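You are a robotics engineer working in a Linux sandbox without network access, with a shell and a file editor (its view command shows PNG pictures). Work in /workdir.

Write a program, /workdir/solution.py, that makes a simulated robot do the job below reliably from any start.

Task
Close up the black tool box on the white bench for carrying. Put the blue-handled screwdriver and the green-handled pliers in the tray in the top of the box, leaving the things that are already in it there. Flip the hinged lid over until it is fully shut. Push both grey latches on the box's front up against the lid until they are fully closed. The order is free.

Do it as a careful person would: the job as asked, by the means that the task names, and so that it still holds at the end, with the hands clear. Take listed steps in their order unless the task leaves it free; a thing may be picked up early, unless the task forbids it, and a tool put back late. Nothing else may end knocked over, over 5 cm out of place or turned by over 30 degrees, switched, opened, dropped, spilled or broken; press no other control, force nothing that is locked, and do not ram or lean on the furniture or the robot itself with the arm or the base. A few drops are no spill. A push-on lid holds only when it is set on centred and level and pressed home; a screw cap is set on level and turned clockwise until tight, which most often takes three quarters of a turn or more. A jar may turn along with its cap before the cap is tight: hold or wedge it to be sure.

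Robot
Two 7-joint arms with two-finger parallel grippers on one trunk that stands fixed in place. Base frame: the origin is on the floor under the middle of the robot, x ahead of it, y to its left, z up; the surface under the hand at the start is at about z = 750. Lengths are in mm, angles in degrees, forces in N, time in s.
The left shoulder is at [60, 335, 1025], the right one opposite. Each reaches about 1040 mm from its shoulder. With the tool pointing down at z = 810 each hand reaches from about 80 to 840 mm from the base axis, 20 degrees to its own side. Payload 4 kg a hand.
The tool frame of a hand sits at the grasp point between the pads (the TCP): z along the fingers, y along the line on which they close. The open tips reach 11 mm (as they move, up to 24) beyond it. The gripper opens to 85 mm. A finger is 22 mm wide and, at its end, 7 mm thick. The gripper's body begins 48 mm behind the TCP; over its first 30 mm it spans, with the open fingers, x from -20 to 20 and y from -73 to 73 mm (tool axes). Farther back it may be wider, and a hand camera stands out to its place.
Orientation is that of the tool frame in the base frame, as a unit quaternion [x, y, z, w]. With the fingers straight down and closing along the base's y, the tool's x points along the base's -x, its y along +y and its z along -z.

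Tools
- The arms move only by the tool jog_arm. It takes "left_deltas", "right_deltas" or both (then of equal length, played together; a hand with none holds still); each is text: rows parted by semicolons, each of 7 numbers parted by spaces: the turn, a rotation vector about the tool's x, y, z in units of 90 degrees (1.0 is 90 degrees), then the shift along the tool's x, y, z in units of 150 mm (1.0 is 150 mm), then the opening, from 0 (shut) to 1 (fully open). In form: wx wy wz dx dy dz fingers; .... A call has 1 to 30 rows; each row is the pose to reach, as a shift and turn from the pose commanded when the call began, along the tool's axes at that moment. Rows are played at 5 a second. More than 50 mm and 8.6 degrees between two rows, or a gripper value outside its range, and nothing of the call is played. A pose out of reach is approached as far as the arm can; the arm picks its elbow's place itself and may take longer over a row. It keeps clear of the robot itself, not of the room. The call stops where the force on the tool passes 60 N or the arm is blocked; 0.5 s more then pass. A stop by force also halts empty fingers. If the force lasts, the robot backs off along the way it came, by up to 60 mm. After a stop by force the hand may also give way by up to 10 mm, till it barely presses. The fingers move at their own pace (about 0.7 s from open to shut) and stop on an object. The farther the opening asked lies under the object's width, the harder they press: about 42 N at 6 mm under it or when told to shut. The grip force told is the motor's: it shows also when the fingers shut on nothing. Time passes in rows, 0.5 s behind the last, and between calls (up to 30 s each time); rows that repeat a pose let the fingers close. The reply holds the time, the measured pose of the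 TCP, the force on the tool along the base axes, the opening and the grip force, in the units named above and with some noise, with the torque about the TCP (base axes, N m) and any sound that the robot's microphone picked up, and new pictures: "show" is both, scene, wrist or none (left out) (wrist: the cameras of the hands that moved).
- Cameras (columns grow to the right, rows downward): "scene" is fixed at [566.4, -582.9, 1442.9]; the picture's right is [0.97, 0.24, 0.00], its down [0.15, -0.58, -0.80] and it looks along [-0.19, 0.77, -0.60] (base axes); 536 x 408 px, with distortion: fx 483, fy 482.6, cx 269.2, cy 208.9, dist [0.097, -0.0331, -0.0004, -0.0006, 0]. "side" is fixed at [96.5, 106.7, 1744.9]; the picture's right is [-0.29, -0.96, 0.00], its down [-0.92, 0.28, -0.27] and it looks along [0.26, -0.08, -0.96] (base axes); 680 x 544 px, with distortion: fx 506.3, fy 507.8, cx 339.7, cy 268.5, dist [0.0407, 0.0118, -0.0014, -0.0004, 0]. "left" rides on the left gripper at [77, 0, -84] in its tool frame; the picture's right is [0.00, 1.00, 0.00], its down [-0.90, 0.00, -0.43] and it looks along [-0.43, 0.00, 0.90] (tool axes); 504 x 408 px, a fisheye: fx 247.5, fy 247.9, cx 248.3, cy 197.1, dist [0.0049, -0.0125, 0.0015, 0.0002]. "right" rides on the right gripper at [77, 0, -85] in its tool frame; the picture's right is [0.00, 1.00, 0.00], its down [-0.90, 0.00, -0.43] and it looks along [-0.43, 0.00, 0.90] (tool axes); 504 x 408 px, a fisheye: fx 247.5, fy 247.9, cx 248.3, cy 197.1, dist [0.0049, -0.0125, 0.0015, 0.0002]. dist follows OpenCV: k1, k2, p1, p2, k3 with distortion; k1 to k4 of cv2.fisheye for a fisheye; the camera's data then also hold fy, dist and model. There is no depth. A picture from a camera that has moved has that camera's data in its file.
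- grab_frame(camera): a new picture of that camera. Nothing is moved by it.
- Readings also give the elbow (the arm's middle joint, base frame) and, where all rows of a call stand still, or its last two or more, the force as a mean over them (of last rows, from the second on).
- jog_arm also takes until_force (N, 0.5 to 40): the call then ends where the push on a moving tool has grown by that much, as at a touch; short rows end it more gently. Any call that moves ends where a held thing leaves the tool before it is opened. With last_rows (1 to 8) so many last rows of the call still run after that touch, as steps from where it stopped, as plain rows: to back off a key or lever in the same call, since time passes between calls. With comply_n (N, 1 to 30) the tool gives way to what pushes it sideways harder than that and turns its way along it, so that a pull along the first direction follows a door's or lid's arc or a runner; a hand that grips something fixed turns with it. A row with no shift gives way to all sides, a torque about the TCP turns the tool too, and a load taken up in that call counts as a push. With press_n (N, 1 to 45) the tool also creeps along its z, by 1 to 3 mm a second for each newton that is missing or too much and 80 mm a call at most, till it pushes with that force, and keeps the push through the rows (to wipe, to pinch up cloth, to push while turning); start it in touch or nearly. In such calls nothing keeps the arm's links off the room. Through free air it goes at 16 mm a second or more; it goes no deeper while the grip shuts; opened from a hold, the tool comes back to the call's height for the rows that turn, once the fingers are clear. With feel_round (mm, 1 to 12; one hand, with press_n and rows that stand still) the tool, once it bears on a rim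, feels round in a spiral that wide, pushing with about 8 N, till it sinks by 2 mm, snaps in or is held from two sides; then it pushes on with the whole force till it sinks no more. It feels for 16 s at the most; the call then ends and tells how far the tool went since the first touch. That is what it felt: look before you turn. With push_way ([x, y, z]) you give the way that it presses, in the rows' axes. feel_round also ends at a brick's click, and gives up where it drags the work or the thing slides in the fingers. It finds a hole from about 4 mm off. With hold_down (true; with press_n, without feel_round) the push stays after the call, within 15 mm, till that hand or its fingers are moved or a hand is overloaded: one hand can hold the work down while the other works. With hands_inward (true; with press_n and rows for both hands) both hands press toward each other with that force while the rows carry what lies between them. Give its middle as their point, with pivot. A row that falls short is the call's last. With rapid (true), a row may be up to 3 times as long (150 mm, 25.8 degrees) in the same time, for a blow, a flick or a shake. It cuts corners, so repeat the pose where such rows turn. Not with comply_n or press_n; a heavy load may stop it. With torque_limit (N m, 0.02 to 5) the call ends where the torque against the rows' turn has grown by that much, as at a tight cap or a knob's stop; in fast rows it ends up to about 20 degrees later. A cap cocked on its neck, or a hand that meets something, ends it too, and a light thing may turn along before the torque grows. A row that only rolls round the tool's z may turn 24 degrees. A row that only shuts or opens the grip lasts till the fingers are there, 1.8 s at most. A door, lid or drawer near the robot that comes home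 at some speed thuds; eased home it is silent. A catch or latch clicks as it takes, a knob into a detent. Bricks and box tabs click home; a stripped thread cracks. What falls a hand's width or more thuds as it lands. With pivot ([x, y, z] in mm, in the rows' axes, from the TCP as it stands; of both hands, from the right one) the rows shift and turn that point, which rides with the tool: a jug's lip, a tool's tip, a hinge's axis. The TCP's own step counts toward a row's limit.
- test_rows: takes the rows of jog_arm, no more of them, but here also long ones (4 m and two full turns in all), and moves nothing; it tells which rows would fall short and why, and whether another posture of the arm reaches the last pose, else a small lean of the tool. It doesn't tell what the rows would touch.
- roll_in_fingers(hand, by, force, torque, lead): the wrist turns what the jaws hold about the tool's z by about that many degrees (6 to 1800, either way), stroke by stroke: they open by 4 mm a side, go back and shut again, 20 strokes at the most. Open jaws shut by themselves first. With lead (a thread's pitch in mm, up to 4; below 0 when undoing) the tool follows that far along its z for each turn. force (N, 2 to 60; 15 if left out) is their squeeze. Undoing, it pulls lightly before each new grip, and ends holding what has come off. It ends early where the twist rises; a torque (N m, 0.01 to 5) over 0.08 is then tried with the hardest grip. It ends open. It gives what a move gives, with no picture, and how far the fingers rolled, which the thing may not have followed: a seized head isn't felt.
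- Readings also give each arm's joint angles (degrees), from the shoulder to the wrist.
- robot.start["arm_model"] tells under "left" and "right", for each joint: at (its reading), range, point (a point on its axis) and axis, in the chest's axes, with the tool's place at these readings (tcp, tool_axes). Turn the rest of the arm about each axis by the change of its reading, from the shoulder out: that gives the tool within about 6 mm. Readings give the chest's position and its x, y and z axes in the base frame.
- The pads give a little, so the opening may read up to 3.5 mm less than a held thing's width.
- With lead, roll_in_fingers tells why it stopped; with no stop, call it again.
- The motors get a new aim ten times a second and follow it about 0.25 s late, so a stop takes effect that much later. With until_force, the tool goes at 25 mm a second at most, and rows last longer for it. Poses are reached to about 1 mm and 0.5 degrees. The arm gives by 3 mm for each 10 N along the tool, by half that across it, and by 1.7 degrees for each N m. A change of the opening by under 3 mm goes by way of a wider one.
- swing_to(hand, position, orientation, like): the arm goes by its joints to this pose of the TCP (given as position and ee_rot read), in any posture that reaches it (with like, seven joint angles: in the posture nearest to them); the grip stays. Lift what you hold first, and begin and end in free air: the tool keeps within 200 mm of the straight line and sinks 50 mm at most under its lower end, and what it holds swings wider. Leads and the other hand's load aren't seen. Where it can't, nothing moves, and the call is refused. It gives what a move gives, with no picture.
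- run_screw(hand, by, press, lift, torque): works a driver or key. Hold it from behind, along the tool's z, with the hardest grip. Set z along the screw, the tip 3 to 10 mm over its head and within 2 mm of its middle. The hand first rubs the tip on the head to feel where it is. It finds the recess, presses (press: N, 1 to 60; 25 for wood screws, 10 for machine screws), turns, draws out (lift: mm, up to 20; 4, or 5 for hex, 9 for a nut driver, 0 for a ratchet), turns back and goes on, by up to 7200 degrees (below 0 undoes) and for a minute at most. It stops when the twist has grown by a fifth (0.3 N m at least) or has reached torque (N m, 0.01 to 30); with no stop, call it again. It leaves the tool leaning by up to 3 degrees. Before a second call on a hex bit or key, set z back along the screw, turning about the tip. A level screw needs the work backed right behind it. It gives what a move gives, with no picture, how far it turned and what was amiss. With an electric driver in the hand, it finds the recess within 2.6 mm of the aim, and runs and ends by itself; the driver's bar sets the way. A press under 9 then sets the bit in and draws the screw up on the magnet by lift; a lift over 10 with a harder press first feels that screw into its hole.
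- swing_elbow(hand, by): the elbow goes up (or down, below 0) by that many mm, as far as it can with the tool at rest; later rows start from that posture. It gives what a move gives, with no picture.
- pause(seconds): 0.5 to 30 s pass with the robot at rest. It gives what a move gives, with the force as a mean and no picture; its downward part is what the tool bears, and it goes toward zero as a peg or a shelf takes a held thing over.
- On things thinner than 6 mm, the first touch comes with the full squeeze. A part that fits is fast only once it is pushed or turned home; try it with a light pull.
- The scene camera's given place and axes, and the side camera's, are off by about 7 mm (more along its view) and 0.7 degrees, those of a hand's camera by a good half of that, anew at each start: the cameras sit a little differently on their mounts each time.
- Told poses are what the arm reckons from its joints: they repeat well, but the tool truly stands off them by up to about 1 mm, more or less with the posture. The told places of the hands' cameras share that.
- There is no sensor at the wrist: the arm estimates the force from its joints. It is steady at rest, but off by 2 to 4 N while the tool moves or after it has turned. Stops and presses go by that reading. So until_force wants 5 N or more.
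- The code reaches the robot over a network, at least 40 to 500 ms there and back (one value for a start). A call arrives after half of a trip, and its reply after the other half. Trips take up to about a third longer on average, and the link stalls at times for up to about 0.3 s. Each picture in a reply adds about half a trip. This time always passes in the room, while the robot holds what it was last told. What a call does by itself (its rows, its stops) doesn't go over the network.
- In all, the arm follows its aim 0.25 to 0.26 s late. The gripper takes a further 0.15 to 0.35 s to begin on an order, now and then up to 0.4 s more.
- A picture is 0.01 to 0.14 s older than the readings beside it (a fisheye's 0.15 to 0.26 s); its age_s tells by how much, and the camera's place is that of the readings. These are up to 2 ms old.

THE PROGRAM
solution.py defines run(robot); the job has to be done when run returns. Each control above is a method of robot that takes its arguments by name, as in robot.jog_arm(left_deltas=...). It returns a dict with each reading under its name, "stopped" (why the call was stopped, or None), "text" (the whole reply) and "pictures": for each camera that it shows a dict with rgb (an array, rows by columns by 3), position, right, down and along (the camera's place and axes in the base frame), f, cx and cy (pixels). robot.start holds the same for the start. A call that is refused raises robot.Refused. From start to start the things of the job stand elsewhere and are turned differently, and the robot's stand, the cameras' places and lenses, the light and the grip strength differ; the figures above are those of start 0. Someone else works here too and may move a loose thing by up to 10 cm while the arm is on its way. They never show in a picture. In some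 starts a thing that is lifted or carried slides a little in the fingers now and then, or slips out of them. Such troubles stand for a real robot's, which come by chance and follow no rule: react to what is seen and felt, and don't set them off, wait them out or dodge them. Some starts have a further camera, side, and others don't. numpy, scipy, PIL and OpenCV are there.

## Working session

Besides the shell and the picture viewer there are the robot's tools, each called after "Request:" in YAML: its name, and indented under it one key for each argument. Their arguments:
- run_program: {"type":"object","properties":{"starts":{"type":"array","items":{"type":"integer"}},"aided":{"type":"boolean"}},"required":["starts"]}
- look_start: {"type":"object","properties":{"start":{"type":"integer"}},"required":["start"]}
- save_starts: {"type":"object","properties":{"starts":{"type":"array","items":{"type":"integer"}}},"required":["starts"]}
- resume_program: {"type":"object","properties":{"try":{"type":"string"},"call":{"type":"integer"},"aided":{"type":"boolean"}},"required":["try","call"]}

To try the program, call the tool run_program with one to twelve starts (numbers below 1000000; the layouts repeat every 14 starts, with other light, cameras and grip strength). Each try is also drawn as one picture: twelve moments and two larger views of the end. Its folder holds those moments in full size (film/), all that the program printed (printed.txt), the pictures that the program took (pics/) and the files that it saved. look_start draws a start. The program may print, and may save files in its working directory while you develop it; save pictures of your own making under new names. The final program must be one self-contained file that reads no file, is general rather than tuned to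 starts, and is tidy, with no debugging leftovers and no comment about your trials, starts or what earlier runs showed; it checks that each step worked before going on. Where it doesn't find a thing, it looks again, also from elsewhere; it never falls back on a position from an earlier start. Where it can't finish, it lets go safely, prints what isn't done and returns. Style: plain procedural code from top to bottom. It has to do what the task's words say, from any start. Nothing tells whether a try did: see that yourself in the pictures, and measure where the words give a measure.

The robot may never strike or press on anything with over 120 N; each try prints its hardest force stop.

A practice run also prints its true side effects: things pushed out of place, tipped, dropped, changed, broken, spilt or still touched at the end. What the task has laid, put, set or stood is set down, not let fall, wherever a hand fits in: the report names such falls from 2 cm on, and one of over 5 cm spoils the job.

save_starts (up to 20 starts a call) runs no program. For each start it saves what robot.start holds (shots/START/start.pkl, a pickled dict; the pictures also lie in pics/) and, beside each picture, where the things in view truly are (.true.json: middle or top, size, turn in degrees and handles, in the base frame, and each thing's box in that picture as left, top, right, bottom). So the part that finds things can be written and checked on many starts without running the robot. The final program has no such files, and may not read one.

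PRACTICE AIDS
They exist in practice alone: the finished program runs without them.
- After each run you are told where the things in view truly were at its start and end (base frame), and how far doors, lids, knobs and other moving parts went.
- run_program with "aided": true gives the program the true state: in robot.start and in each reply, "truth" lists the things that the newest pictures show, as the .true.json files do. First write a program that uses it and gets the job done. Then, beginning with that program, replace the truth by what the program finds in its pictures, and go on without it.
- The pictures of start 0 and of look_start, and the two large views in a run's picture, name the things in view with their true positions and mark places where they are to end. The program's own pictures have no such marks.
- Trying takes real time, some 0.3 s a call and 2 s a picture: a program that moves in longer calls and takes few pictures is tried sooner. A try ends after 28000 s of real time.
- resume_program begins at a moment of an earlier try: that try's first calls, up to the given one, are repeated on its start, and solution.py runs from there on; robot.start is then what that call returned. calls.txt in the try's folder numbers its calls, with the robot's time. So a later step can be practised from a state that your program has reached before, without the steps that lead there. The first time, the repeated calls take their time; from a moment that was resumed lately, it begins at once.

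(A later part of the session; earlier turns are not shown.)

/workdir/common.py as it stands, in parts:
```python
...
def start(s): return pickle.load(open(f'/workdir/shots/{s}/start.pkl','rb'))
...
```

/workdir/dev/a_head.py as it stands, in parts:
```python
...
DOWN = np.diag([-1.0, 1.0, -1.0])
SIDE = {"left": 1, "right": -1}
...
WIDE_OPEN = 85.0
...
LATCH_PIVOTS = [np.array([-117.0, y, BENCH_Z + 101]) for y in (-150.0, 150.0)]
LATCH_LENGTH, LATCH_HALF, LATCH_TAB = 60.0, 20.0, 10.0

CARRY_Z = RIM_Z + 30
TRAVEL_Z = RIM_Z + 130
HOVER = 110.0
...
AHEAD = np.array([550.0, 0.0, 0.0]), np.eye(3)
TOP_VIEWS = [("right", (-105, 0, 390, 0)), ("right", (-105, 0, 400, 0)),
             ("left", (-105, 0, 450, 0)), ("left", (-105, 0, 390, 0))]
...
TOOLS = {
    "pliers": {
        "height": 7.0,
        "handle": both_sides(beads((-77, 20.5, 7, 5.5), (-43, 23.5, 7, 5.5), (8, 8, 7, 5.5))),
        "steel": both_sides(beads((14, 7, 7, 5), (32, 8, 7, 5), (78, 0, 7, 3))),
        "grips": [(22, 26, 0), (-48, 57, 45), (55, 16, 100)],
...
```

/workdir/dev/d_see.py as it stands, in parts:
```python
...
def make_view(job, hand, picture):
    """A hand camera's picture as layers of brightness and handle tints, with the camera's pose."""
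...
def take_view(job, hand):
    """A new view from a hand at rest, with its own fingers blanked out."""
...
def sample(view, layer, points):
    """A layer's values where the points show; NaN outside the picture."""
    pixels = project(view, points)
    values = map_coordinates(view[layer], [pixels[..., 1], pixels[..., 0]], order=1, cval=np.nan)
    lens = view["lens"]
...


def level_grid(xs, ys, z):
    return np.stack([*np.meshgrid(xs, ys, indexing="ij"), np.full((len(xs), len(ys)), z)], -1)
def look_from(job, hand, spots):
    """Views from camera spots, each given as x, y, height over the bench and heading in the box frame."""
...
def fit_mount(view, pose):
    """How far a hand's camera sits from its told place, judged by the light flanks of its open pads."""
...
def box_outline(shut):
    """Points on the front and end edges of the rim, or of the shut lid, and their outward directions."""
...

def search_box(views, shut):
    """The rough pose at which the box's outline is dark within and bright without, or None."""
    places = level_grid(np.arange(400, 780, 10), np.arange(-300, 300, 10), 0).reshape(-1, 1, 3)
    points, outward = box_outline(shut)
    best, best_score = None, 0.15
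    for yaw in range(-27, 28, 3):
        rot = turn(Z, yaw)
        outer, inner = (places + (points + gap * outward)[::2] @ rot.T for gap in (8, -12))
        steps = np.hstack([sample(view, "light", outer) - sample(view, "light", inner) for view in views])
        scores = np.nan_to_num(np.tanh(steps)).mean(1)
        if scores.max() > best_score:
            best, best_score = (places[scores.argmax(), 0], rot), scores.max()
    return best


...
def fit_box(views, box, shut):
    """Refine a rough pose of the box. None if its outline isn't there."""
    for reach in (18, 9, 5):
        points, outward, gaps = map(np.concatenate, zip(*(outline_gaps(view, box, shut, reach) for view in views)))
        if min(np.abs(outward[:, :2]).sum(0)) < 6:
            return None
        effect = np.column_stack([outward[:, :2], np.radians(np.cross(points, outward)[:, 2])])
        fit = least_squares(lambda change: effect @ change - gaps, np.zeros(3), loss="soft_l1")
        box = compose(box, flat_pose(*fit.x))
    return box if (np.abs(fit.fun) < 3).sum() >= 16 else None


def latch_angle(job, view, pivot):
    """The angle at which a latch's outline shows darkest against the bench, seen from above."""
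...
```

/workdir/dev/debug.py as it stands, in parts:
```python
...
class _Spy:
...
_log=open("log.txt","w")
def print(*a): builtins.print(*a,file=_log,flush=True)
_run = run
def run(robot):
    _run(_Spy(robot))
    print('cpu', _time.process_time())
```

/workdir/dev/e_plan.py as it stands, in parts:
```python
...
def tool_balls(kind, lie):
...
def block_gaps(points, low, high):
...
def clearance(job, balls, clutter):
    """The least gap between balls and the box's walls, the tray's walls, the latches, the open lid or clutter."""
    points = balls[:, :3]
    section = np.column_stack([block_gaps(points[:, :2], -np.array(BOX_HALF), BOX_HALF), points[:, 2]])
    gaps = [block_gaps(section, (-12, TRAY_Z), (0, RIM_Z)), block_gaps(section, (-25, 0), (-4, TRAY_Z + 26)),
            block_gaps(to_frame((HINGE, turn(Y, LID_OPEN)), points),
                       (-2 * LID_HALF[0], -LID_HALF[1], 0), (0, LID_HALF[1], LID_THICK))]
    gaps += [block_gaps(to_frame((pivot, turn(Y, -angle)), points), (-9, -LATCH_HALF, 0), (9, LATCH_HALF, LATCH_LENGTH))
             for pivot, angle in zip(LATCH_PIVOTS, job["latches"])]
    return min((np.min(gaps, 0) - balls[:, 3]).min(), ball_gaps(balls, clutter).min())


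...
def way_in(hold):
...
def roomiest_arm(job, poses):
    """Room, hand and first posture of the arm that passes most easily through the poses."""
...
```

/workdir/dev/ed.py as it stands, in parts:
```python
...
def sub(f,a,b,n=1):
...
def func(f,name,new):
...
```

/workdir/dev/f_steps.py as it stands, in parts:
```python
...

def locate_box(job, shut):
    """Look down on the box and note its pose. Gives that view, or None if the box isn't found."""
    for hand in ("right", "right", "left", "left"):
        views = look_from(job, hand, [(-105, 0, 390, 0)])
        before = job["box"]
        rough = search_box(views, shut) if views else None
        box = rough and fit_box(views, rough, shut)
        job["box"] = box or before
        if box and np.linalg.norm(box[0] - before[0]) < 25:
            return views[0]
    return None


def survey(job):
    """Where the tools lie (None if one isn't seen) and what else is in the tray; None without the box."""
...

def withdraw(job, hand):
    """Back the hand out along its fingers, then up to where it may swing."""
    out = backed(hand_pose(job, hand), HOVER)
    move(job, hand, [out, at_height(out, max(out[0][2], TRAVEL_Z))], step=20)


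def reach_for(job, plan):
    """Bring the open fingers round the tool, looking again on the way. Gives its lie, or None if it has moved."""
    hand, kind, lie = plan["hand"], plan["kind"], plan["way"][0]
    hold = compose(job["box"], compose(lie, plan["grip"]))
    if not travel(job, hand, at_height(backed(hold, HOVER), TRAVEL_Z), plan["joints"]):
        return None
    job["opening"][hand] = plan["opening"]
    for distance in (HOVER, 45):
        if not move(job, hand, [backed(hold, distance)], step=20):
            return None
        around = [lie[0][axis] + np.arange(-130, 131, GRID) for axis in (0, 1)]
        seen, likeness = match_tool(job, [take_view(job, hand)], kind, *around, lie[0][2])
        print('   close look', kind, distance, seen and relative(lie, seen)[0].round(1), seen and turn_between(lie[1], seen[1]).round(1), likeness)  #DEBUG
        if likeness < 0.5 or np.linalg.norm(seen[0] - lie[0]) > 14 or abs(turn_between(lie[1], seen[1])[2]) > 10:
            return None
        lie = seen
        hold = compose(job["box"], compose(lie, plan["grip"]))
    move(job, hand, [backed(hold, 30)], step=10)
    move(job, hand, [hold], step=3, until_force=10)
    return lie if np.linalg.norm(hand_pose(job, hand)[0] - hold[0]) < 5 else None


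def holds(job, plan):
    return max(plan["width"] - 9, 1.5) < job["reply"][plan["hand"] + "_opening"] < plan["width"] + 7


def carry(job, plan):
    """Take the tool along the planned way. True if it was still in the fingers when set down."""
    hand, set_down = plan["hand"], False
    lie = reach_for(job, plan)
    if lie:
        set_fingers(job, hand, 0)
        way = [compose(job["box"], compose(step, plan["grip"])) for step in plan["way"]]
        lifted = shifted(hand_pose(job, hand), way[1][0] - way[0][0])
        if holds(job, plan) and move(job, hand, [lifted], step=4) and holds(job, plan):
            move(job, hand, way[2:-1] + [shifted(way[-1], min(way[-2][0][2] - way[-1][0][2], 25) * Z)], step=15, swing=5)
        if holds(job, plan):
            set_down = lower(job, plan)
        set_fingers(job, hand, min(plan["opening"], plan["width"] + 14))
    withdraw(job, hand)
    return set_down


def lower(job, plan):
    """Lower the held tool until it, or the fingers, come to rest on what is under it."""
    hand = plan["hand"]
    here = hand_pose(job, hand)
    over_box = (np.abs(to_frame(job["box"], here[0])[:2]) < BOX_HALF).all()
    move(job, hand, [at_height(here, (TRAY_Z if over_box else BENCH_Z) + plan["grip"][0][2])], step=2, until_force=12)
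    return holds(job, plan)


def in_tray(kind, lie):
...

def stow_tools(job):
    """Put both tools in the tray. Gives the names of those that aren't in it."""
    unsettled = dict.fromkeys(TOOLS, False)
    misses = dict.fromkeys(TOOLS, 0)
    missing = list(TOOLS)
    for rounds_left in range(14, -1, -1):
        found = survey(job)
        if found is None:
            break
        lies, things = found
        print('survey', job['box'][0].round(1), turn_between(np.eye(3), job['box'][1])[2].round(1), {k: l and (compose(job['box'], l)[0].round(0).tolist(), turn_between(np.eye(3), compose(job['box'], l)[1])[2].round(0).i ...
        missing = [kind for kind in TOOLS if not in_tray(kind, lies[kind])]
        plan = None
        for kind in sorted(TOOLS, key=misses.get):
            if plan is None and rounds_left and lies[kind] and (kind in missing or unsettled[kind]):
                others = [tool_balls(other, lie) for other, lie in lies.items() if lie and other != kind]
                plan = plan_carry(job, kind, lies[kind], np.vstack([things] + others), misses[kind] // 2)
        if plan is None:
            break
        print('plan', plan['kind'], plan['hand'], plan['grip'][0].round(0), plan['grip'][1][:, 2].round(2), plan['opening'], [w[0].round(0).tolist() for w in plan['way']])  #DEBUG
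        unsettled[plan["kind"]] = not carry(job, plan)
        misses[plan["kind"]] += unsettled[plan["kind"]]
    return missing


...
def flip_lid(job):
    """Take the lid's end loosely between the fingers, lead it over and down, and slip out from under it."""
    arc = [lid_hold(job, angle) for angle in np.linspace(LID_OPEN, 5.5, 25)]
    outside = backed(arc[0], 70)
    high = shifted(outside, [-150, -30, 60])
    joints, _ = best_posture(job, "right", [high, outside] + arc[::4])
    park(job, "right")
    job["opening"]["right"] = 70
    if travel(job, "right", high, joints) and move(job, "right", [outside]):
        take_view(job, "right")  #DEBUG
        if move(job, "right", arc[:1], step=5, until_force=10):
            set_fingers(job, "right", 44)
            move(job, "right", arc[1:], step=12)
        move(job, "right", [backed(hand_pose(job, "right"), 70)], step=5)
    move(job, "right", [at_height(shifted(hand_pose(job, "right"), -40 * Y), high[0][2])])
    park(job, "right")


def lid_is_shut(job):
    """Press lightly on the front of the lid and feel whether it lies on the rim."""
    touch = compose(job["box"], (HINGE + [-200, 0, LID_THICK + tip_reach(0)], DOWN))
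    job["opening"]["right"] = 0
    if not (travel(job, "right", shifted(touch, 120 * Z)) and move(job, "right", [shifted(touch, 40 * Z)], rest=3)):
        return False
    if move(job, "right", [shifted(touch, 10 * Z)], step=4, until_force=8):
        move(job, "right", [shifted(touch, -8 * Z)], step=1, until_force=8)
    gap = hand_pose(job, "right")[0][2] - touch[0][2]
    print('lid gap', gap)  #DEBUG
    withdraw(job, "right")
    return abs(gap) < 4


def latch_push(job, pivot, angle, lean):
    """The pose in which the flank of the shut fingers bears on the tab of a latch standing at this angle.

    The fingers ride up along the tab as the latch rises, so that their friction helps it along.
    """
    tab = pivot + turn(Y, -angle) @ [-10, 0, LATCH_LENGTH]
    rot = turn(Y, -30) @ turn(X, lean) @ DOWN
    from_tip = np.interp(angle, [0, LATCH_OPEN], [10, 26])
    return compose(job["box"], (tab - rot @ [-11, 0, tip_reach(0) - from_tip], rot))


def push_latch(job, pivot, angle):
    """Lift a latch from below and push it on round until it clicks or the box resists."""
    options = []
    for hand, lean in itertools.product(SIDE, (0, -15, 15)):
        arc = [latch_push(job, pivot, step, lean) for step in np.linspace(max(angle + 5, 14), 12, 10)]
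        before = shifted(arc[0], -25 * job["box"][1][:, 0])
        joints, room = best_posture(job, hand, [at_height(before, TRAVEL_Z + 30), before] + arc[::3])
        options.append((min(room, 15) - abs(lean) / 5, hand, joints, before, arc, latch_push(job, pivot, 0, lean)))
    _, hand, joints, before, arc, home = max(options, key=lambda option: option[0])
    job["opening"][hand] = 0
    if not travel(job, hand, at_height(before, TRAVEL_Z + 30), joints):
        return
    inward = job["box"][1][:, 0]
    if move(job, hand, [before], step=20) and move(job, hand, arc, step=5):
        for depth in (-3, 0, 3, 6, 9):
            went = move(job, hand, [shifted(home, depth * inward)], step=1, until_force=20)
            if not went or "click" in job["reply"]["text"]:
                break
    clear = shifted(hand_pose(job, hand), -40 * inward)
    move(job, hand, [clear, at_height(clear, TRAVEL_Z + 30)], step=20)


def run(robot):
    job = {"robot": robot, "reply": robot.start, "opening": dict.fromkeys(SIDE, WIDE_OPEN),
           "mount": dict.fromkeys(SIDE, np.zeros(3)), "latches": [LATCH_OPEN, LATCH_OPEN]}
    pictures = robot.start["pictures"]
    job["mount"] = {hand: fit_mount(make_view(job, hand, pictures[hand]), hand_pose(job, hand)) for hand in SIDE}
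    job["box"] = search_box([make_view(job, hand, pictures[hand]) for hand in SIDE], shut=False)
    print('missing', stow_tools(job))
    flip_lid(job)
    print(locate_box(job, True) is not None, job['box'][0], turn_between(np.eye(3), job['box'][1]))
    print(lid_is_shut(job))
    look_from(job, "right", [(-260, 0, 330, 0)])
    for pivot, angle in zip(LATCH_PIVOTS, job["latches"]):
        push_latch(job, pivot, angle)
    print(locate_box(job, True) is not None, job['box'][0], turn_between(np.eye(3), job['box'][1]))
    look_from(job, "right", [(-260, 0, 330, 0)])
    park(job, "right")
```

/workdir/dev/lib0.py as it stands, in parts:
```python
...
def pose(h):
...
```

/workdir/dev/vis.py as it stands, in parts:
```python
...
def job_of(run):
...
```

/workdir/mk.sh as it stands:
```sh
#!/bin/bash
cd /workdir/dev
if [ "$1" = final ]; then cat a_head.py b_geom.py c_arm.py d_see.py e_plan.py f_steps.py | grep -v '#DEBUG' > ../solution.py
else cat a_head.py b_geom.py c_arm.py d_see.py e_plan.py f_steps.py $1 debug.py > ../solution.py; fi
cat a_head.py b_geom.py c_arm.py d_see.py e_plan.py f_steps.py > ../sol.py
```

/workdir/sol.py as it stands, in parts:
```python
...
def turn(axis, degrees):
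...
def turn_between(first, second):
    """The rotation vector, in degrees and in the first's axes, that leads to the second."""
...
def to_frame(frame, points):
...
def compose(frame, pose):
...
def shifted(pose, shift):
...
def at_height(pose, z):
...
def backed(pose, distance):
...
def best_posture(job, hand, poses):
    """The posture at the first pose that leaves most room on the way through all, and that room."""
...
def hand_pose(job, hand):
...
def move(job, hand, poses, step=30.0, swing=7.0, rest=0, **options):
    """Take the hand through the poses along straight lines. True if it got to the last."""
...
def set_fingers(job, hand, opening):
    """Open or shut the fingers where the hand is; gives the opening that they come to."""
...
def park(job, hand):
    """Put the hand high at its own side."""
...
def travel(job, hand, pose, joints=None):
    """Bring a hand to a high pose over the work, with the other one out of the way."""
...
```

```bash
cd /workdir/dev && cat > /tmp/e.py <<'E'
import sys; sys.path.insert(0,'/workdir/dev')
from ed import *
func('d_see.py','search_box','''
def search_box(views, near, shut):
    """The rough pose, around the given one, at which the box's outline is dark within and bright without."""
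    shifts = level_grid(np.arange(-150, 151, 10), np.arange(-200, 201, 10), 0).reshape(-1, 3)
    points, outward = box_outline(shut)
    best, best_score = near, -np.inf
    for yaw in range(-27, 28, 3):
        rot = turn(Z, yaw)
        outer, inner = (near[0] + shifts[:, None] + (points + gap * outward)[::2] @ rot.T for gap in (8, -12))
        steps = np.hstack([sample(view, "light", outer) - sample(view, "light", inner) for view in views])
        scores = np.nan_to_num(np.tanh(steps * (4 if shut else 1))).mean(1) - np.linalg.norm(shifts, axis=1) / 1500
        if scores.max() > best_score:
            best, best_score = (near[0] + shifts[scores.argmax()], rot), scores.max()
    return best
''')
sub('a_head.py','LATCH_LENGTH, LATCH_HALF, LATCH_TAB = 60.0, 20.0, 10.0','LATCH_LENGTH, LATCH_HALF, LATCH_TAB = 60.0, 20.0, 10.0\nLATCH_OUT, LATCH_HOME = 76.0, 7.0')
sub('e_plan.py','''    gaps += [block_gaps(to_frame((pivot, turn(Y, -angle)), points), (-9, -LATCH_HALF, 0), (9, LATCH_HALF, LATCH_LENGTH))
             for pivot, angle in zip(LATCH_PIVOTS, job["latches"])]
''','''    gaps += [block_gaps(to_frame((pivot, turn(Y, -LATCH_OUT)), points),
                        (-9, -LATCH_HALF, 0), (9, LATCH_HALF, LATCH_LENGTH)) for pivot in LATCH_PIVOTS]
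''')
func('f_steps.py','locate_box','''
def locate_box(job, shut):
    """Look down on the box and note its pose. Gives that view, or None if the box isn't found."""
    for hand, spot in TOP_VIEWS:
        before, views = job["box"], look_from(job, hand, [spot])
        box = views and fit_box(views, search_box(views, before, shut), shut)
        job["box"] = box or before
        print('box', shut, box and (box[0].round(1), turn_between(np.eye(3), box[1])[2].round(1)))  #DEBUG
        if box and np.linalg.norm(box[0] - before[0]) < 25:
            return views[0]
    return None
''')
func('f_steps.py','withdraw','''
def withdraw(job, hand, distance):
    """Back the hand out along its fingers, then up to where it may swing."""
    out = backed(hand_pose(job, hand), distance)
    move(job, hand, [out], step=10)
    out = hand_pose(job, hand)
    move(job, hand, [at_height(out, max(out[0][2], TRAVEL_Z))], step=20)
''')
func('f_steps.py','carry','''
def carry(job, plan):
    """Take the tool along the planned way. True if it was still in the fingers when set down."""
    hand, set_down = plan["hand"], False
    if reach_for(job, plan):
        set_fingers(job, hand, 0)
        way = [compose(job["box"], compose(step, plan["grip"])) for step in plan["way"]]
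        lifted = shifted(hand_pose(job, hand), way[1][0] - way[0][0])
        just_above = at_height(way[-1], min(way[-2][0][2], way[-1][0][2] + 25))
        if holds(job, plan) and move(job, hand, [lifted], step=4) and holds(job, plan):
            move(job, hand, way[2:-1] + [just_above], step=15, swing=5)
        if holds(job, plan):
            set_down = lower(job, plan)
        set_fingers(job, hand, min(plan["opening"], plan["width"] + 14))
    withdraw(job, hand, 20 if set_down else HOVER)
    return set_down


def rake(job, plan):
    """Draw the tool along the bench with the shut fingers. True if they got behind it and made their stroke."""
    hand, (first, last) = plan["hand"], plan["way"]
    pull = job["box"][1] @ (last[0] - first[0])
    raked = reach_for(job, plan) and move(job, hand, [shifted(hand_pose(job, hand), pull)], step=4, until_force=15)
    withdraw(job, hand, 20 if raked else HOVER)
    return raked
''')
sub('f_steps.py','''"""Bring the open fingers round the tool, looking again on the way. Gives its lie, or None if it has moved."""''','''"""Bring the fingers to the tool, looking again on the way. False if it has moved or they don't get there."""''')
s=open('/workdir/dev/f_steps.py').read()
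i,j=s.index('def reach_for'),s.index('def holds')
s=s[:i]+s[i:j].replace('return None','return False').replace('return lie if np.linalg.norm(hand_pose(job, hand)[0] - hold[0]) < 5 else None','return np.linalg.norm(hand_pose(job, hand)[0] - hold[0]) < 5')+s[j:]
open('/workdir/dev/f_steps.py','w').write(s)
func('f_steps.py','stow_tools','''
def next_stroke(job, kinds, lies, things, misses):
    """The next thing to do for one of these tools, and its plan: a carry if one fits, else a rake."""
    for (planner, action), kind in itertools.product(((plan_carry, carry), (plan_rake, rake)), kinds):
        others = [tool_balls(other, lie) for other, lie in lies.items() if lie and other != kind]
        plan = planner(job, kind, lies[kind], np.vstack([things] + others), misses[kind] // 2)
        if plan:
            return action, plan
    return None, None


def stow_tools(job):
    """Put both tools in the tray; one that fell into it is set down anew. Gives the names of those left out."""
    unsettled = dict.fromkeys(TOOLS, False)
    misses = dict.fromkeys(TOOLS, 0)
    missing = list(TOOLS)
    for rounds_left in range(16, -1, -1):
        found = survey(job)
        if found is None:
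            break
        lies, things = found
        print('survey', {k: l and (compose(job['box'], l)[0].round(0).tolist(), turn_between(np.eye(3), compose(job['box'], l)[1])[2].round(0).item()) for k, l in lies.items()}, len(things))  #DEBUG
        missing = [kind for kind in TOOLS if not in_tray(kind, lies[kind])]
        kinds = [kind for kind in sorted(TOOLS, key=misses.get) if lies[kind] and (kind in missing or unsettled[kind])]
        action, plan = next_stroke(job, kinds if rounds_left else [], lies, things, misses)
        if plan is None:
            break
        print('plan', action.__name__, plan['kind'], plan['hand'], plan['grip'][0].round(0), plan['grip'][1][:, 2].round(2), plan['opening'], [w[0].round(0).tolist() for w in plan['way']])  #DEBUG
        unsettled[plan["kind"]] = not action(job, plan)
        misses[plan["kind"]] += unsettled[plan["kind"]]
        print('result', not unsettled[plan["kind"]])  #DEBUG
    return missing
''')
sub('f_steps.py','        take_view(job, "right")  #DEBUG\n','')
sub('f_steps.py','''    withdraw(job, "right")
    return abs(gap) < 4
''','''    withdraw(job, "right", HOVER)
    return abs(gap) < 5


def shut_lid(job):
    for _ in range(3):
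        flip_lid(job)
        if lid_is_shut(job):
            return True
        locate_box(job, shut=False)
    return False
''')
sub('f_steps.py','[-10, 0, LATCH_LENGTH]','[-LATCH_TAB, 0, LATCH_LENGTH]')
sub('f_steps.py','[0, LATCH_OPEN]','[0, LATCH_OUT]')
func('f_steps.py','push_latch','''
def push_latch(job, pivot, angle):
    """Lift a latch from below and push it on round, a little beyond its click."""
    inward = job["box"][1][:, 0]
    options = []
    for hand, lean in itertools.product(SIDE, (0, -15, 15)):
        arc = [latch_push(job, pivot, step, lean) for step in np.linspace(np.clip(angle + 15, 20, 85), 16, 10)]
        before = shifted(arc[0], -25 * inward)
        joints, room = best_posture(job, hand, [at_height(before, TRAVEL_Z + 30), before] + arc[::3])
        options.append((min(room, 15) - abs(lean) / 5, hand, joints, before, arc, latch_push(job, pivot, 0, lean)))
    _, hand, joints, before, arc, home = max(options, key=lambda option: option[0])
    job["opening"][hand], job["clicked"] = 0, False
    if not travel(job, hand, at_height(before, TRAVEL_Z + 30), joints):
        return
    if move(job, hand, [before], step=20) and move(job, hand, arc, step=5):
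        for depth in range(-8, 9, 4):
            last_push = job["clicked"]
            if not move(job, hand, [shifted(home, depth * inward)], step=1, until_force=20) or last_push:
                break
    clear = shifted(hand_pose(job, hand), -40 * inward)
    move(job, hand, [clear, at_height(clear, TRAVEL_Z + 30)], step=20)


def raise_latch(job, pivot, angle):
    """Take a latch that hangs too low for a push by its edges and swing it up until it sticks out."""
    rot = turn(Y, -30) @ DOWN
    arc = [backed((pivot + turn(Y, -step) @ Z * (LATCH_LENGTH - 8), rot), 8) for step in np.linspace(angle, 70, 10)]
    arm = roomiest_arm(job, way_in(arc[0]) + arc[::3])
    high, *way = [compose(job["box"], pose) for pose in way_in(arc[0]) + arc]
    hand = arm["hand"]
    job["opening"][hand] = 2 * LATCH_HALF + 24
    if travel(job, hand, high, arm["joints"]):
        if move(job, hand, way[:1]) and move(job, hand, way[1:2], step=5, until_force=10):
            set_fingers(job, hand, 2 * LATCH_HALF - 1.5)
            move(job, hand, way[2:], step=4)
            set_fingers(job, hand, 2 * LATCH_HALF + 24)
        withdraw(job, hand, HOVER)


def close_latches(job):
    """Push the latches home, looking before and after each. True if both are seen closed."""
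    tries = [0, 0]
    while True:
        view = locate_box(job, shut=True)
        if view is None:
            return False
        angles = [latch_angle(job, view, pivot) for pivot in LATCH_PIVOTS]
        print('latches', angles)  #DEBUG
        index = next((i for i, angle in enumerate(angles) if angle > LATCH_HOME and tries[i] < 4), None)
        if index is None:
            return max(angles) <= LATCH_HOME
        tries[index] += 1
        action = push_latch if angles[index] < 105 else raise_latch
        action(job, LATCH_PIVOTS[index], angles[index])
''')
func('f_steps.py','run','''
def run(robot):
    job = {"robot": robot, "reply": robot.start, "opening": dict.fromkeys(SIDE, WIDE_OPEN),
           "mount": dict.fromkeys(SIDE, np.zeros(3)), "clicked": False}
    pictures = robot.start["pictures"]
    job["mount"] = {hand: fit_mount(make_view(job, hand, pictures[hand]), hand_pose(job, hand)) for hand in SIDE}
    job["box"] = search_box([make_view(job, hand, pictures[hand]) for hand in SIDE], AHEAD, shut=False)

    missing = stow_tools(job)
    if missing:
        print(f"Not done: the {' and the '.join(missing)} didn't get into the tray; lid and latches are left open.")
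    elif not shut_lid(job):
        print("Not done: the tools are in the tray, but the lid isn't shut and the latches are left open.")
    elif not close_latches(job):
        print("Not done: the tools are in the tray and the lid is shut, but the latches aren't both seen closed.")
    else:
        print("Done: both tools are in the tray, the lid is shut and both latches are closed.")
    for hand in SIDE:
        park(job, hand)
''')
sub('debug.py','''    _run(_Spy(robot))''','''    _pk.dump({**robot.start, 'pictures': {h: robot.start['pictures'][h] for h in SIDE}}, open('start.pkl', 'wb'))
    _run(_Spy(robot))''')
sub('debug.py','''def print(*a): builtins.print(*a,file=_log,flush=True)''','''def print(*a):
    builtins.print(*a,file=_log,flush=True)
    if str(a[0]).startswith(('Done','Not done')): builtins.print(*a)''')
E
python /tmp/e.py && cd .. && ./mk.sh && cat > /tmp/t2.py <<'E'
import sys; sys.path.insert(0,'/workdir/dev')
from vis import *
for s in range(40):
    job=job_of(f'x_start{s}'); st=job['start']
    b=search_box([make_view(job,h,st['pictures'][h]) for h in SIDE],AHEAD,False)
    print(s,(b[0]-job['box'][0])[:2],round(turn_between(np.eye(3),b[1])[2]),end='; ')
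E
python /tmp/t2.py
cat > lg.sh <<'E'
#!/bin/bash
# short log of runs
for d in /workdir/runs/$1*; do echo "== $(basename $d)"; grep -E '^(survey|plan|result|lid gap|latches|Done|Not|cpu|box .* (None|\[\]))|stopped|REFUSED|thud|close look' $d/log.txt | grep -v 'lid_is_shut' | grep -v 'flip_lid.*thud' | sed 's/\.0\b//g' | cut -c1-${2:-190}; done
E
chmod +x lg.sh
```

```text
0 [-8. -5.] 3; 1 [-2.  0.] 0; 2 [ 2. -3.] 0; 3 [2. 0.] -3; 4 [-3.  0.] 0; 5 [2. 0.] -3; 6 [-4.  0.] 0; 7 [2. 0.] 0; 8 [-6.  0.] 0; 9 [-8. -3.] 0; 10 [-9.  0.] 3; 11 [2. 1.] 0; 12 [-9.  0.] 0; 13 [-8. -5.] 0; 14 [-8.  5.] 0; 15 [-2.  0.] 0; 16 [-8. -3.] 0; 17 [2. 0.] 0; 18 [-3.  0.] 0; 19 [-8.  0.] 0; 20 [-4.  0.] 0; 21 [-8.  0.] -3; 22 [-6.  0.] 0; 23 [ 2. -3.] -3; 24 [1. 0.] -3; 25 [2. 1.] 0; 26 [-29.   0.] -3; 27 [ 2. -5.] 0; 28 [-8. -5.] 0; 29 [-2.  0.] 0; 30 [ 2. -3.] 0; 31 [2. 0.] -3; 32 [-3.  0.] 0; 33 [2. 0.] 0; 34 [-4.  0.] 0; 35 [-8.  0.] 0; 36 [-6.  0.] 0; 37 [ 2. -3.] 0; 38 [1. 0.] -3; 39 [2. 1.] 0; 
```

Request:
run_program:
  starts: [0,1,2,3,5,6]
  aided: true

```text
start 0: the program ran to its end; ended at 271 s after 112 calls; force stops 0; side effects: none; picture: runs/007_start0/film.png
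truly, at the start (base frame, mm): blue screwdriver middle [298.0, 201.0, 762.0], turned 19.0 degrees; tool box tray top [540.0, 85.0, 836.0], turned 90.0 degrees; green pliers middle [359.0, -59.0, 756.0], turned 95.0 degrees; tool box lid middle [728.0, 85.0, 975.0], turned to 119.0 degrees (shut 0.0, open 119.0); left tool box latch middle [388.0, -65.0, 860.0], turned to 75.4 degrees (shut 0.0, open 165.0); right tool box latch middle [388.0, 235.0, 860.0], turned to 75.4 degrees (shut 0.0, open 165.0); marking crayon middle [482.0, 134.0, 843.0], turned 96.0 degrees; steel bracket middle [606.0, 205.0, 844.0], turned 90.0 degrees; tool tray middle [540.0, 85.0, 847.0], turned 90.0 degrees; wooden stirring stick middle [460.0, 385.0, 753.0], turned 2.0 degrees; open tool box middle [538.0, 85.0, 815.0], turned 90.0 degrees; measuring jug middle [635.0, 440.0, 822.0], turned -30.0 degrees; water spray trigger middle [629.0, 570.0, 930.0], turned to -0.0 degrees (shut 0.0, open 20.0)
truly, at the end (base frame, mm): blue screwdriver middle [540.0, -28.0, 848.0], turned -90.0 degrees; tool box tray top [540.0, 85.0, 836.0], turned 90.0 degrees; green pliers middle [517.0, 204.0, 842.0], turned -90.0 degrees; tool box lid middle [538.0, 85.0, 902.0], turned to -0.0 degrees (shut 0.0, open 119.0); left tool box latch middle [422.0, -65.0, 885.0], turned to 0.0 degrees (shut 0.0, open 165.0); right tool box latch middle [421.0, 235.0, 885.0], turned to 0.1 degrees (shut 0.0, open 165.0); water spray trigger middle [629.0, 570.0, 930.0], turned to -0.0 degrees (shut 0.0, open 20.0); kitchen scale middle [380.0, 510.0, 759.0], turned 90.0 degrees; wooden stirring stick middle [460.0, 385.0, 753.0], turned 2.0 degrees; measuring jug middle [635.0, 440.0, 822.0], turned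 -30.0 degrees; pale coir ply middle [365.0, -329.0, 752.0], its own corners [[196.0, -265.0, 752.0], [199.0, -364.0, 752.0], [532.0, -426.0, 752.0], [537.0, -243.0, 752.0]], 100% lying open; long coir sheet middle [375.0, -329.0, 751.0], its own corners [[176.0, -264.0, 751.0], [178.0, -364.0, 751.0], [572.0, -426.0, 751.0], [579.0, -246.0, 751.0]], 100% lying open; kitchen scale tare button middle [466.0, 565.0, 769.0], slid to -0.0 (shut 0.0, open 2.0)
truly, parts that move: tool box lid turns from 0 (shut) to 119 (open) degrees: 119 at the start, -0 to 119 on the way, -0 at the end; left tool box latch turns from 0 (shut) to 165 (open) degrees: 75.4 at the start, 0 to 76 on the way, 0 at the end; right tool box latch turns from 0 (shut) to 165 (open) degrees: 75.4 at the start, 0.1 to 76.1 on the way, 0.1 at the end; water spray trigger turns from 0 (shut) to 20 (open) degrees: -0 at the start, -0 to -0 on the way, -0 at the end; kitchen scale tare button slides from 0 (shut) to 2 (open) mm: -0 at the start, -0 to -0 on the way, -0 at the end
Done: both tools are in the tray, the lid is shut and both latches are closed.

start 1: the program ran to its end; ended at 240 s after 104 calls; force stops 0; side effects: none; picture: runs/007_start1/film.png
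truly, at the start (base frame, mm): blue screwdriver middle [333.0, 248.0, 762.0], turned -151.0 degrees; tool box tray top [575.0, -20.0, 836.0], turned 90.0 degrees; green pliers middle [339.0, -139.0, 756.0], turned 10.0 degrees; tool box lid middle [763.0, -20.0, 975.0], turned to 119.0 degrees (shut 0.0, open 119.0); left tool box latch middle [423.0, -170.0, 860.0], turned to 75.4 degrees (shut 0.0, open 165.0); right tool box latch middle [423.0, 130.0, 860.0], turned to 75.4 degrees (shut 0.0, open 165.0); marking crayon middle [517.0, 29.0, 843.0], turned 96.0 degrees; tool tray middle [575.0, -20.0, 847.0], turned 90.0 degrees
truly, at the end (base frame, mm): blue screwdriver middle [574.0, 88.0, 848.0], turned 90.0 degrees; tool box tray top [575.0, -20.0, 836.0], turned 90.0 degrees; green pliers middle [584.0, -128.0, 842.0], turned -90.0 degrees; tool box lid middle [573.0, -20.0, 902.0], turned to -0.0 degrees (shut 0.0, open 119.0); left tool box latch middle [457.0, -170.0, 885.0], turned to 0.0 degrees (shut 0.0, open 165.0); right tool box latch middle [456.0, 130.0, 885.0], turned to -0.0 degrees (shut 0.0, open 165.0); kitchen scale middle [380.0, 460.0, 759.0], turned 90.0 degrees; kitchen scale tare button middle [466.0, 515.0, 769.0], slid to -0.0 (shut 0.0, open 2.0); pale coir ply middle [365.0, -379.0, 752.0], its own corners [[196.0, -315.0, 752.0], [199.0, -414.0, 752.0], [532.0, -476.0, 752.0], [537.0, -293.0, 752.0]], 100% lying open; long coir sheet middle [375.0, -379.0, 751.0], its own corners [[176.0, -314.0, 751.0], [178.0, -414.0, 751.0], [572.0, -476.0, 751.0], [579.0, -296.0, 751.0]], 100% lying open; measuring jug middle [635.0, 390.0, 822.0], turned -30.0 degrees; wooden stirring stick middle [460.0, 335.0, 753.0], turned 2.0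 degrees
truly, parts that move: tool box lid turns from 0 (shut) to 119 (open) degrees: 119 at the start, -0 to 119 on the way, -0 at the end; left tool box latch turns from 0 (shut) to 165 (open) degrees: 75.4 at the start, 0 to 75.9 on the way, 0 at the end; right tool box latch turns from 0 (shut) to 165 (open) degrees: 75.4 at the start, -0 to 76 on the way, -0 at the end; water spray trigger turns from 0 (shut) to 20 (open) degrees: -0 at the start, -0 to -0 on the way, -0 at the end; kitchen scale tare button slides from 0 (shut) to 2 (open) mm: -0 at the start, -0 to -0 on the way, -0 at the end
Done: both tools are in the tray, the lid is shut and both latches are closed.

start 2: the program ran to its end; ended at 257 s after 104 calls; force stops 0; side effects: none; picture: runs/007_start2/film.png
truly, at the start (base frame, mm): blue screwdriver middle [315.0, 269.0, 762.0], turned 97.0 degrees; tool box tray top [540.0, 33.0, 836.0], turned 90.0 degrees; green pliers middle [305.0, -46.0, 756.0], turned 169.0 degrees; tool box lid middle [728.0, 33.0, 975.0], turned to 119.0 degrees (shut 0.0, open 119.0); left tool box latch middle [388.0, -117.0, 860.0], turned to 75.4 degrees (shut 0.0, open 165.0); right tool box latch middle [388.0, 183.0, 860.0], turned to 75.4 degrees (shut 0.0, open 165.0); tool tray middle [540.0, 33.0, 847.0], turned 90.0 degrees; marking crayon middle [482.0, 82.0, 843.0], turned 96.0 degrees; steel bracket middle [606.0, 153.0, 844.0], turned 90.0 degrees; open tool box middle [538.0, 33.0, 815.0], turned 90.0 degrees; wooden stirring stick middle [460.0, 335.0, 753.0], turned 2.0 degrees; measuring jug middle [635.0, 390.0, 822.0], turned -30.0 degrees; water spray trigger middle [629.0, 520.0, 930.0], turned to -0.0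 degrees (shut 0.0, open 20.0)
truly, at the end (base frame, mm): blue screwdriver middle [589.0, -20.0, 848.0], turned -90.0 degrees; tool box tray top [540.0, 33.0, 836.0], turned 90.0 degrees; green pliers middle [539.0, -73.0, 842.0], turned 90.0 degrees; tool box lid middle [538.0, 33.0, 902.0], turned to -0.0 degrees (shut 0.0, open 119.0); left tool box latch middle [422.0, -117.0, 885.0], turned to 0.0 degrees (shut 0.0, open 165.0); right tool box latch middle [421.0, 183.0, 885.0], turned to -0.0 degrees (shut 0.0, open 165.0); water spray trigger middle [629.0, 520.0, 930.0], turned to -0.0 degrees (shut 0.0, open 20.0); kitchen scale middle [380.0, 460.0, 759.0], turned 90.0 degrees; kitchen scale tare button middle [466.0, 515.0, 769.0], slid to -0.0 (shut 0.0, open 2.0); pale coir ply middle [365.0, -379.0, 752.0], its own corners [[196.0, -315.0, 752.0], [199.0, -414.0, 752.0], [532.0, -476.0, 752.0], [537.0, -293.0, 752.0]], 100% lying open; long coir sheet middle [375.0, -379.0, 751.0], its own corners [[176.0, -314.0, 751.0], [178.0, -414.0, 751.0], [572.0, -476.0, 751.0], [579.0, -296.0, 751.0]], 100% lying open; measuring jug middle [635.0, 390.0, 822.0], turned -30.0 degrees; wooden stirring stick middle [460.0, 335.0, 753.0], turned 2.0 degrees
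truly, parts that move: tool box lid turns from 0 (shut) to 119 (open) degrees: 119 at the start, -0 to 119 on the way, -0 at the end; left tool box latch turns from 0 (shut) to 165 (open) degrees: 75.4 at the start, 0 to 75.9 on the way, 0 at the end; right tool box latch turns from 0 (shut) to 165 (open) degrees: 75.4 at the start, -0 to 76 on the way, -0 at the end; water spray trigger turns from 0 (shut) to 20 (open) degrees: -0 at the start, -0 to -0 on the way, -0 at the end; kitchen scale tare button slides from 0 (shut) to 2 (open) mm: -0 at the start, -0 to -0 on the way, -0 at the end
Done: both tools are in the tray, the lid is shut and both latches are closed.

start 3: the program ran to its end; ended at 248 s after 104 calls; force stops 0; side effects: none; picture: runs/007_start3/film.png
truly, at the start (base frame, mm): blue screwdriver middle [391.0, 164.0, 762.0], turned -114.0 degrees; tool box tray top [581.0, -20.0, 836.0], turned 90.0 degrees; green pliers middle [337.0, -140.0, 756.0], turned 23.0 degrees; tool box lid middle [769.0, -20.0, 975.0], turned to 119.0 degrees (shut 0.0, open 119.0); left tool box latch middle [429.0, -170.0, 860.0], turned to 75.4 degrees (shut 0.0, open 165.0); right tool box latch middle [429.0, 130.0, 860.0], turned to 75.4 degrees (shut 0.0, open 165.0); marking crayon middle [523.0, 29.0, 843.0], turned 96.0 degrees; tool tray middle [581.0, -20.0, 847.0], turned 90.0 degrees; steel bracket middle [647.0, 100.0, 844.0], turned 90.0 degrees; open tool box middle [579.0, -20.0, 815.0], turned 90.0 degrees
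truly, at the end (base frame, mm): blue screwdriver middle [529.0, -140.0, 848.0], turned -90.0 degrees; tool box tray top [581.0, -20.0, 836.0], turned 90.0 degrees; green pliers middle [591.0, -22.0, 842.0], turned 90.0 degrees; tool box lid middle [579.0, -20.0, 902.0], turned to -0.0 degrees (shut 0.0, open 119.0); left tool box latch middle [463.0, -170.0, 885.0], turned to -0.0 degrees (shut 0.0, open 165.0); right tool box latch middle [462.0, 130.0, 885.0], turned to 0.1 degrees (shut 0.0, open 165.0); water spray trigger middle [629.0, 520.0, 930.0], turned to -0.0 degrees (shut 0.0, open 20.0); kitchen scale middle [380.0, 460.0, 759.0], turned 90.0 degrees; kitchen scale tare button middle [466.0, 515.0, 769.0], slid to -0.0 (shut 0.0, open 2.0); pale coir ply middle [365.0, -379.0, 752.0], its own corners [[196.0, -315.0, 752.0], [199.0, -414.0, 752.0], [532.0, -476.0, 752.0], [537.0, -293.0, 752.0]], 100% lying open; long coir sheet middle [375.0, -379.0, 751.0], its own corners [[176.0, -314.0, 751.0], [178.0, -414.0, 751.0], [572.0, -476.0, 751.0], [579.0, -296.0, 751.0]], 100% lying open; measuring jug middle [635.0, 390.0, 822.0], turned -30.0 degrees; wooden stirring stick middle [460.0, 335.0, 753.0], turned 2.0 degrees
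truly, parts that move: tool box lid turns from 0 (shut) to 119 (open) degrees: 119 at the start, -0 to 119 on the way, -0 at the end; left tool box latch turns from 0 (shut) to 165 (open) degrees: 75.4 at the start, -0 to 75.9 on the way, -0 at the end; right tool box latch turns from 0 (shut) to 165 (open) degrees: 75.4 at the start, 0.1 to 76 on the way, 0.1 at the end; water spray trigger turns from 0 (shut) to 20 (open) degrees: -0 at the start, -0 to -0 on the way, -0 at the end; kitchen scale tare button slides from 0 (shut) to 2 (open) mm: -0 at the start, -0 to -0 on the way, -0 at the end
Done: both tools are in the tray, the lid is shut and both latches are closed.

start 5: the program ran to its end; ended at 261 s after 104 calls; force stops 0; side effects: none; picture: runs/007_start5/film.png
truly, at the start (base frame, mm): blue screwdriver middle [345.0, 139.0, 762.0], turned -128.0 degrees; tool box tray top [581.0, -20.0, 836.0], turned 90.0 degrees; green pliers middle [363.0, -127.0, 756.0], turned 122.0 degrees; tool box lid middle [769.0, -20.0, 975.0], turned to 119.0 degrees (shut 0.0, open 119.0); left tool box latch middle [429.0, -170.0, 860.0], turned to 75.4 degrees (shut 0.0, open 165.0); right tool box latch middle [429.0, 130.0, 860.0], turned to 75.4 degrees (shut 0.0, open 165.0); marking crayon middle [523.0, 29.0, 843.0], turned 96.0 degrees; tool tray middle [581.0, -20.0, 847.0], turned 90.0 degrees; open tool box middle [579.0, -20.0, 815.0], turned 90.0 degrees; pale coir ply middle [365.0, -379.0, 752.0], its own corners [[196.0, -315.0, 752.0], [199.0, -414.0, 752.0], [532.0, -476.0, 752.0], [537.0, -293.0, 752.0]], 100% lying open; long coir sheet middle [375.0, -379.0, 751.0], its own corners [[176.0, -314.0, 751.0],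 [178.0, -414.0, 751.0], [572.0, -476.0, 751.0], [579.0, -296.0, 751.0]], 100% lying open; tiny coir wisp middle [216.0, -298.0, 754.0]
truly, at the end (base frame, mm): blue screwdriver middle [583.0, 91.0, 848.0], turned 89.0 degrees; tool box tray top [581.0, -20.0, 836.0], turned 90.0 degrees; green pliers middle [581.0, -124.0, 842.0], turned 90.0 degrees; tool box lid middle [578.0, -20.0, 902.0], turned to -0.0 degrees (shut 0.0, open 119.0); left tool box latch middle [463.0, -171.0, 885.0], turned to 0.0 degrees (shut 0.0, open 165.0); right tool box latch middle [462.0, 129.0, 885.0], turned to 0.1 degrees (shut 0.0, open 165.0); water spray trigger middle [629.0, 520.0, 930.0], turned to -0.0 degrees (shut 0.0, open 20.0); kitchen scale middle [380.0, 460.0, 759.0], turned 90.0 degrees; kitchen scale tare button middle [466.0, 515.0, 769.0], slid to -0.0 (shut 0.0, open 2.0); pale coir ply middle [365.0, -379.0, 752.0], its own corners [[196.0, -315.0, 752.0], [199.0, -414.0, 752.0], [532.0, -476.0, 752.0], [537.0, -293.0, 752.0]], 100% lying open; long coir sheet middle [375.0, -379.0, 751.0], its own corners [[176.0, -314.0, 751.0], [178.0, -414.0, 751.0], [572.0, -476.0, 751.0], [579.0, -296.0, 751.0]], 100% lying open; measuring jug middle [635.0, 390.0, 822.0], turned -30.0 degrees; wooden stirring stick middle [460.0, 335.0, 753.0], turned 2.0 degrees
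truly, parts that move: tool box lid turns from 0 (shut) to 119 (open) degrees: 119 at the start, -0 to 119 on the way, -0 at the end; left tool box latch turns from 0 (shut) to 165 (open) degrees: 75.4 at the start, 0 to 76 on the way, 0 at the end; right tool box latch turns from 0 (shut) to 165 (open) degrees: 75.4 at the start, 0.1 to 75.5 on the way, 0.1 at the end; water spray trigger turns from 0 (shut) to 20 (open) degrees: -0 at the start, -0 to -0 on the way, -0 at the end; kitchen scale tare button slides from 0 (shut) to 2 (open) mm: -0 at the start, -0 to -0 on the way, -0 at the end
Done: both tools are in the tray, the lid is shut and both latches are closed.

start 6: the program ran to its end; ended at 463 s after 182 calls; force stops 0; side effects: none; picture: runs/007_start6/film.png
truly, at the start (base frame, mm): blue screwdriver middle [369.0, 169.0, 762.0], turned 99.0 degrees; tool box tray top [587.0, -20.0, 836.0], turned 90.0 degrees; green pliers middle [301.0, -7.0, 756.0], turned -144.0 degrees; tool box lid middle [775.0, -20.0, 975.0], turned to 119.0 degrees (shut 0.0, open 119.0); left tool box latch middle [435.0, -170.0, 860.0], turned to 75.4 degrees (shut 0.0, open 165.0); right tool box latch middle [435.0, 130.0, 860.0], turned to 75.4 degrees (shut 0.0, open 165.0); marking crayon middle [529.0, 29.0, 843.0], turned 96.0 degrees; tool tray middle [587.0, -20.0, 847.0], turned 90.0 degrees; open tool box middle [585.0, -20.0, 815.0], turned 90.0 degrees
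truly, at the end (base frame, mm): blue screwdriver middle [636.0, -78.0, 848.0], turned 90.0 degrees; tool box tray top [587.0, -20.0, 836.0], turned 90.0 degrees; green pliers middle [585.0, -126.0, 842.0], turned 91.0 degrees; tool box lid middle [585.0, -20.0, 902.0], turned to -0.0 degrees (shut 0.0, open 119.0); left tool box latch middle [469.0, -170.0, 885.0], turned to -0.0 degrees (shut 0.0, open 165.0); right tool box latch middle [468.0, 130.0, 885.0], turned to 0.1 degrees (shut 0.0, open 165.0); water spray trigger middle [629.0, 520.0, 930.0], turned to -0.0 degrees (shut 0.0, open 20.0); kitchen scale middle [380.0, 460.0, 759.0], turned 90.0 degrees; pale coir ply middle [365.0, -379.0, 752.0], its own corners [[196.0, -315.0, 752.0], [199.0, -414.0, 752.0], [532.0, -476.0, 752.0], [537.0, -293.0, 752.0]], 100% lying open; long coir sheet middle [375.0, -379.0, 751.0], its own corners [[176.0, -314.0, 751.0], [178.0, -414.0, 751.0], [572.0, -476.0, 751.0], [579.0, -296.0, 751.0]], 100% lying open; measuring jug middle [635.0, 390.0, 822.0], turned -30.0 degrees; wooden stirring stick middle [460.0, 335.0, 753.0], turned 2.0 degrees
truly, parts that move: tool box lid turns from 0 (shut) to 119 (open) degrees: 119 at the start, -0 to 119 on the way, -0 at the end; left tool box latch turns from 0 (shut) to 165 (open) degrees: 75.4 at the start, -0 to 76 on the way, -0 at the end; right tool box latch turns from 0 (shut) to 165 (open) degrees: 75.4 at the start, 0.1 to 76.1 on the way, 0.1 at the end; water spray trigger turns from 0 (shut) to 20 (open) degrees: -0 at the start, -0 to -0 on the way, -0 at the end; kitchen scale tare button slides from 0 (shut) to 2 (open) mm: -0 at the start, -0 to -0 on the way, -0 at the end
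Done: both tools are in the tray, the lid is shut and both latches are closed.
```

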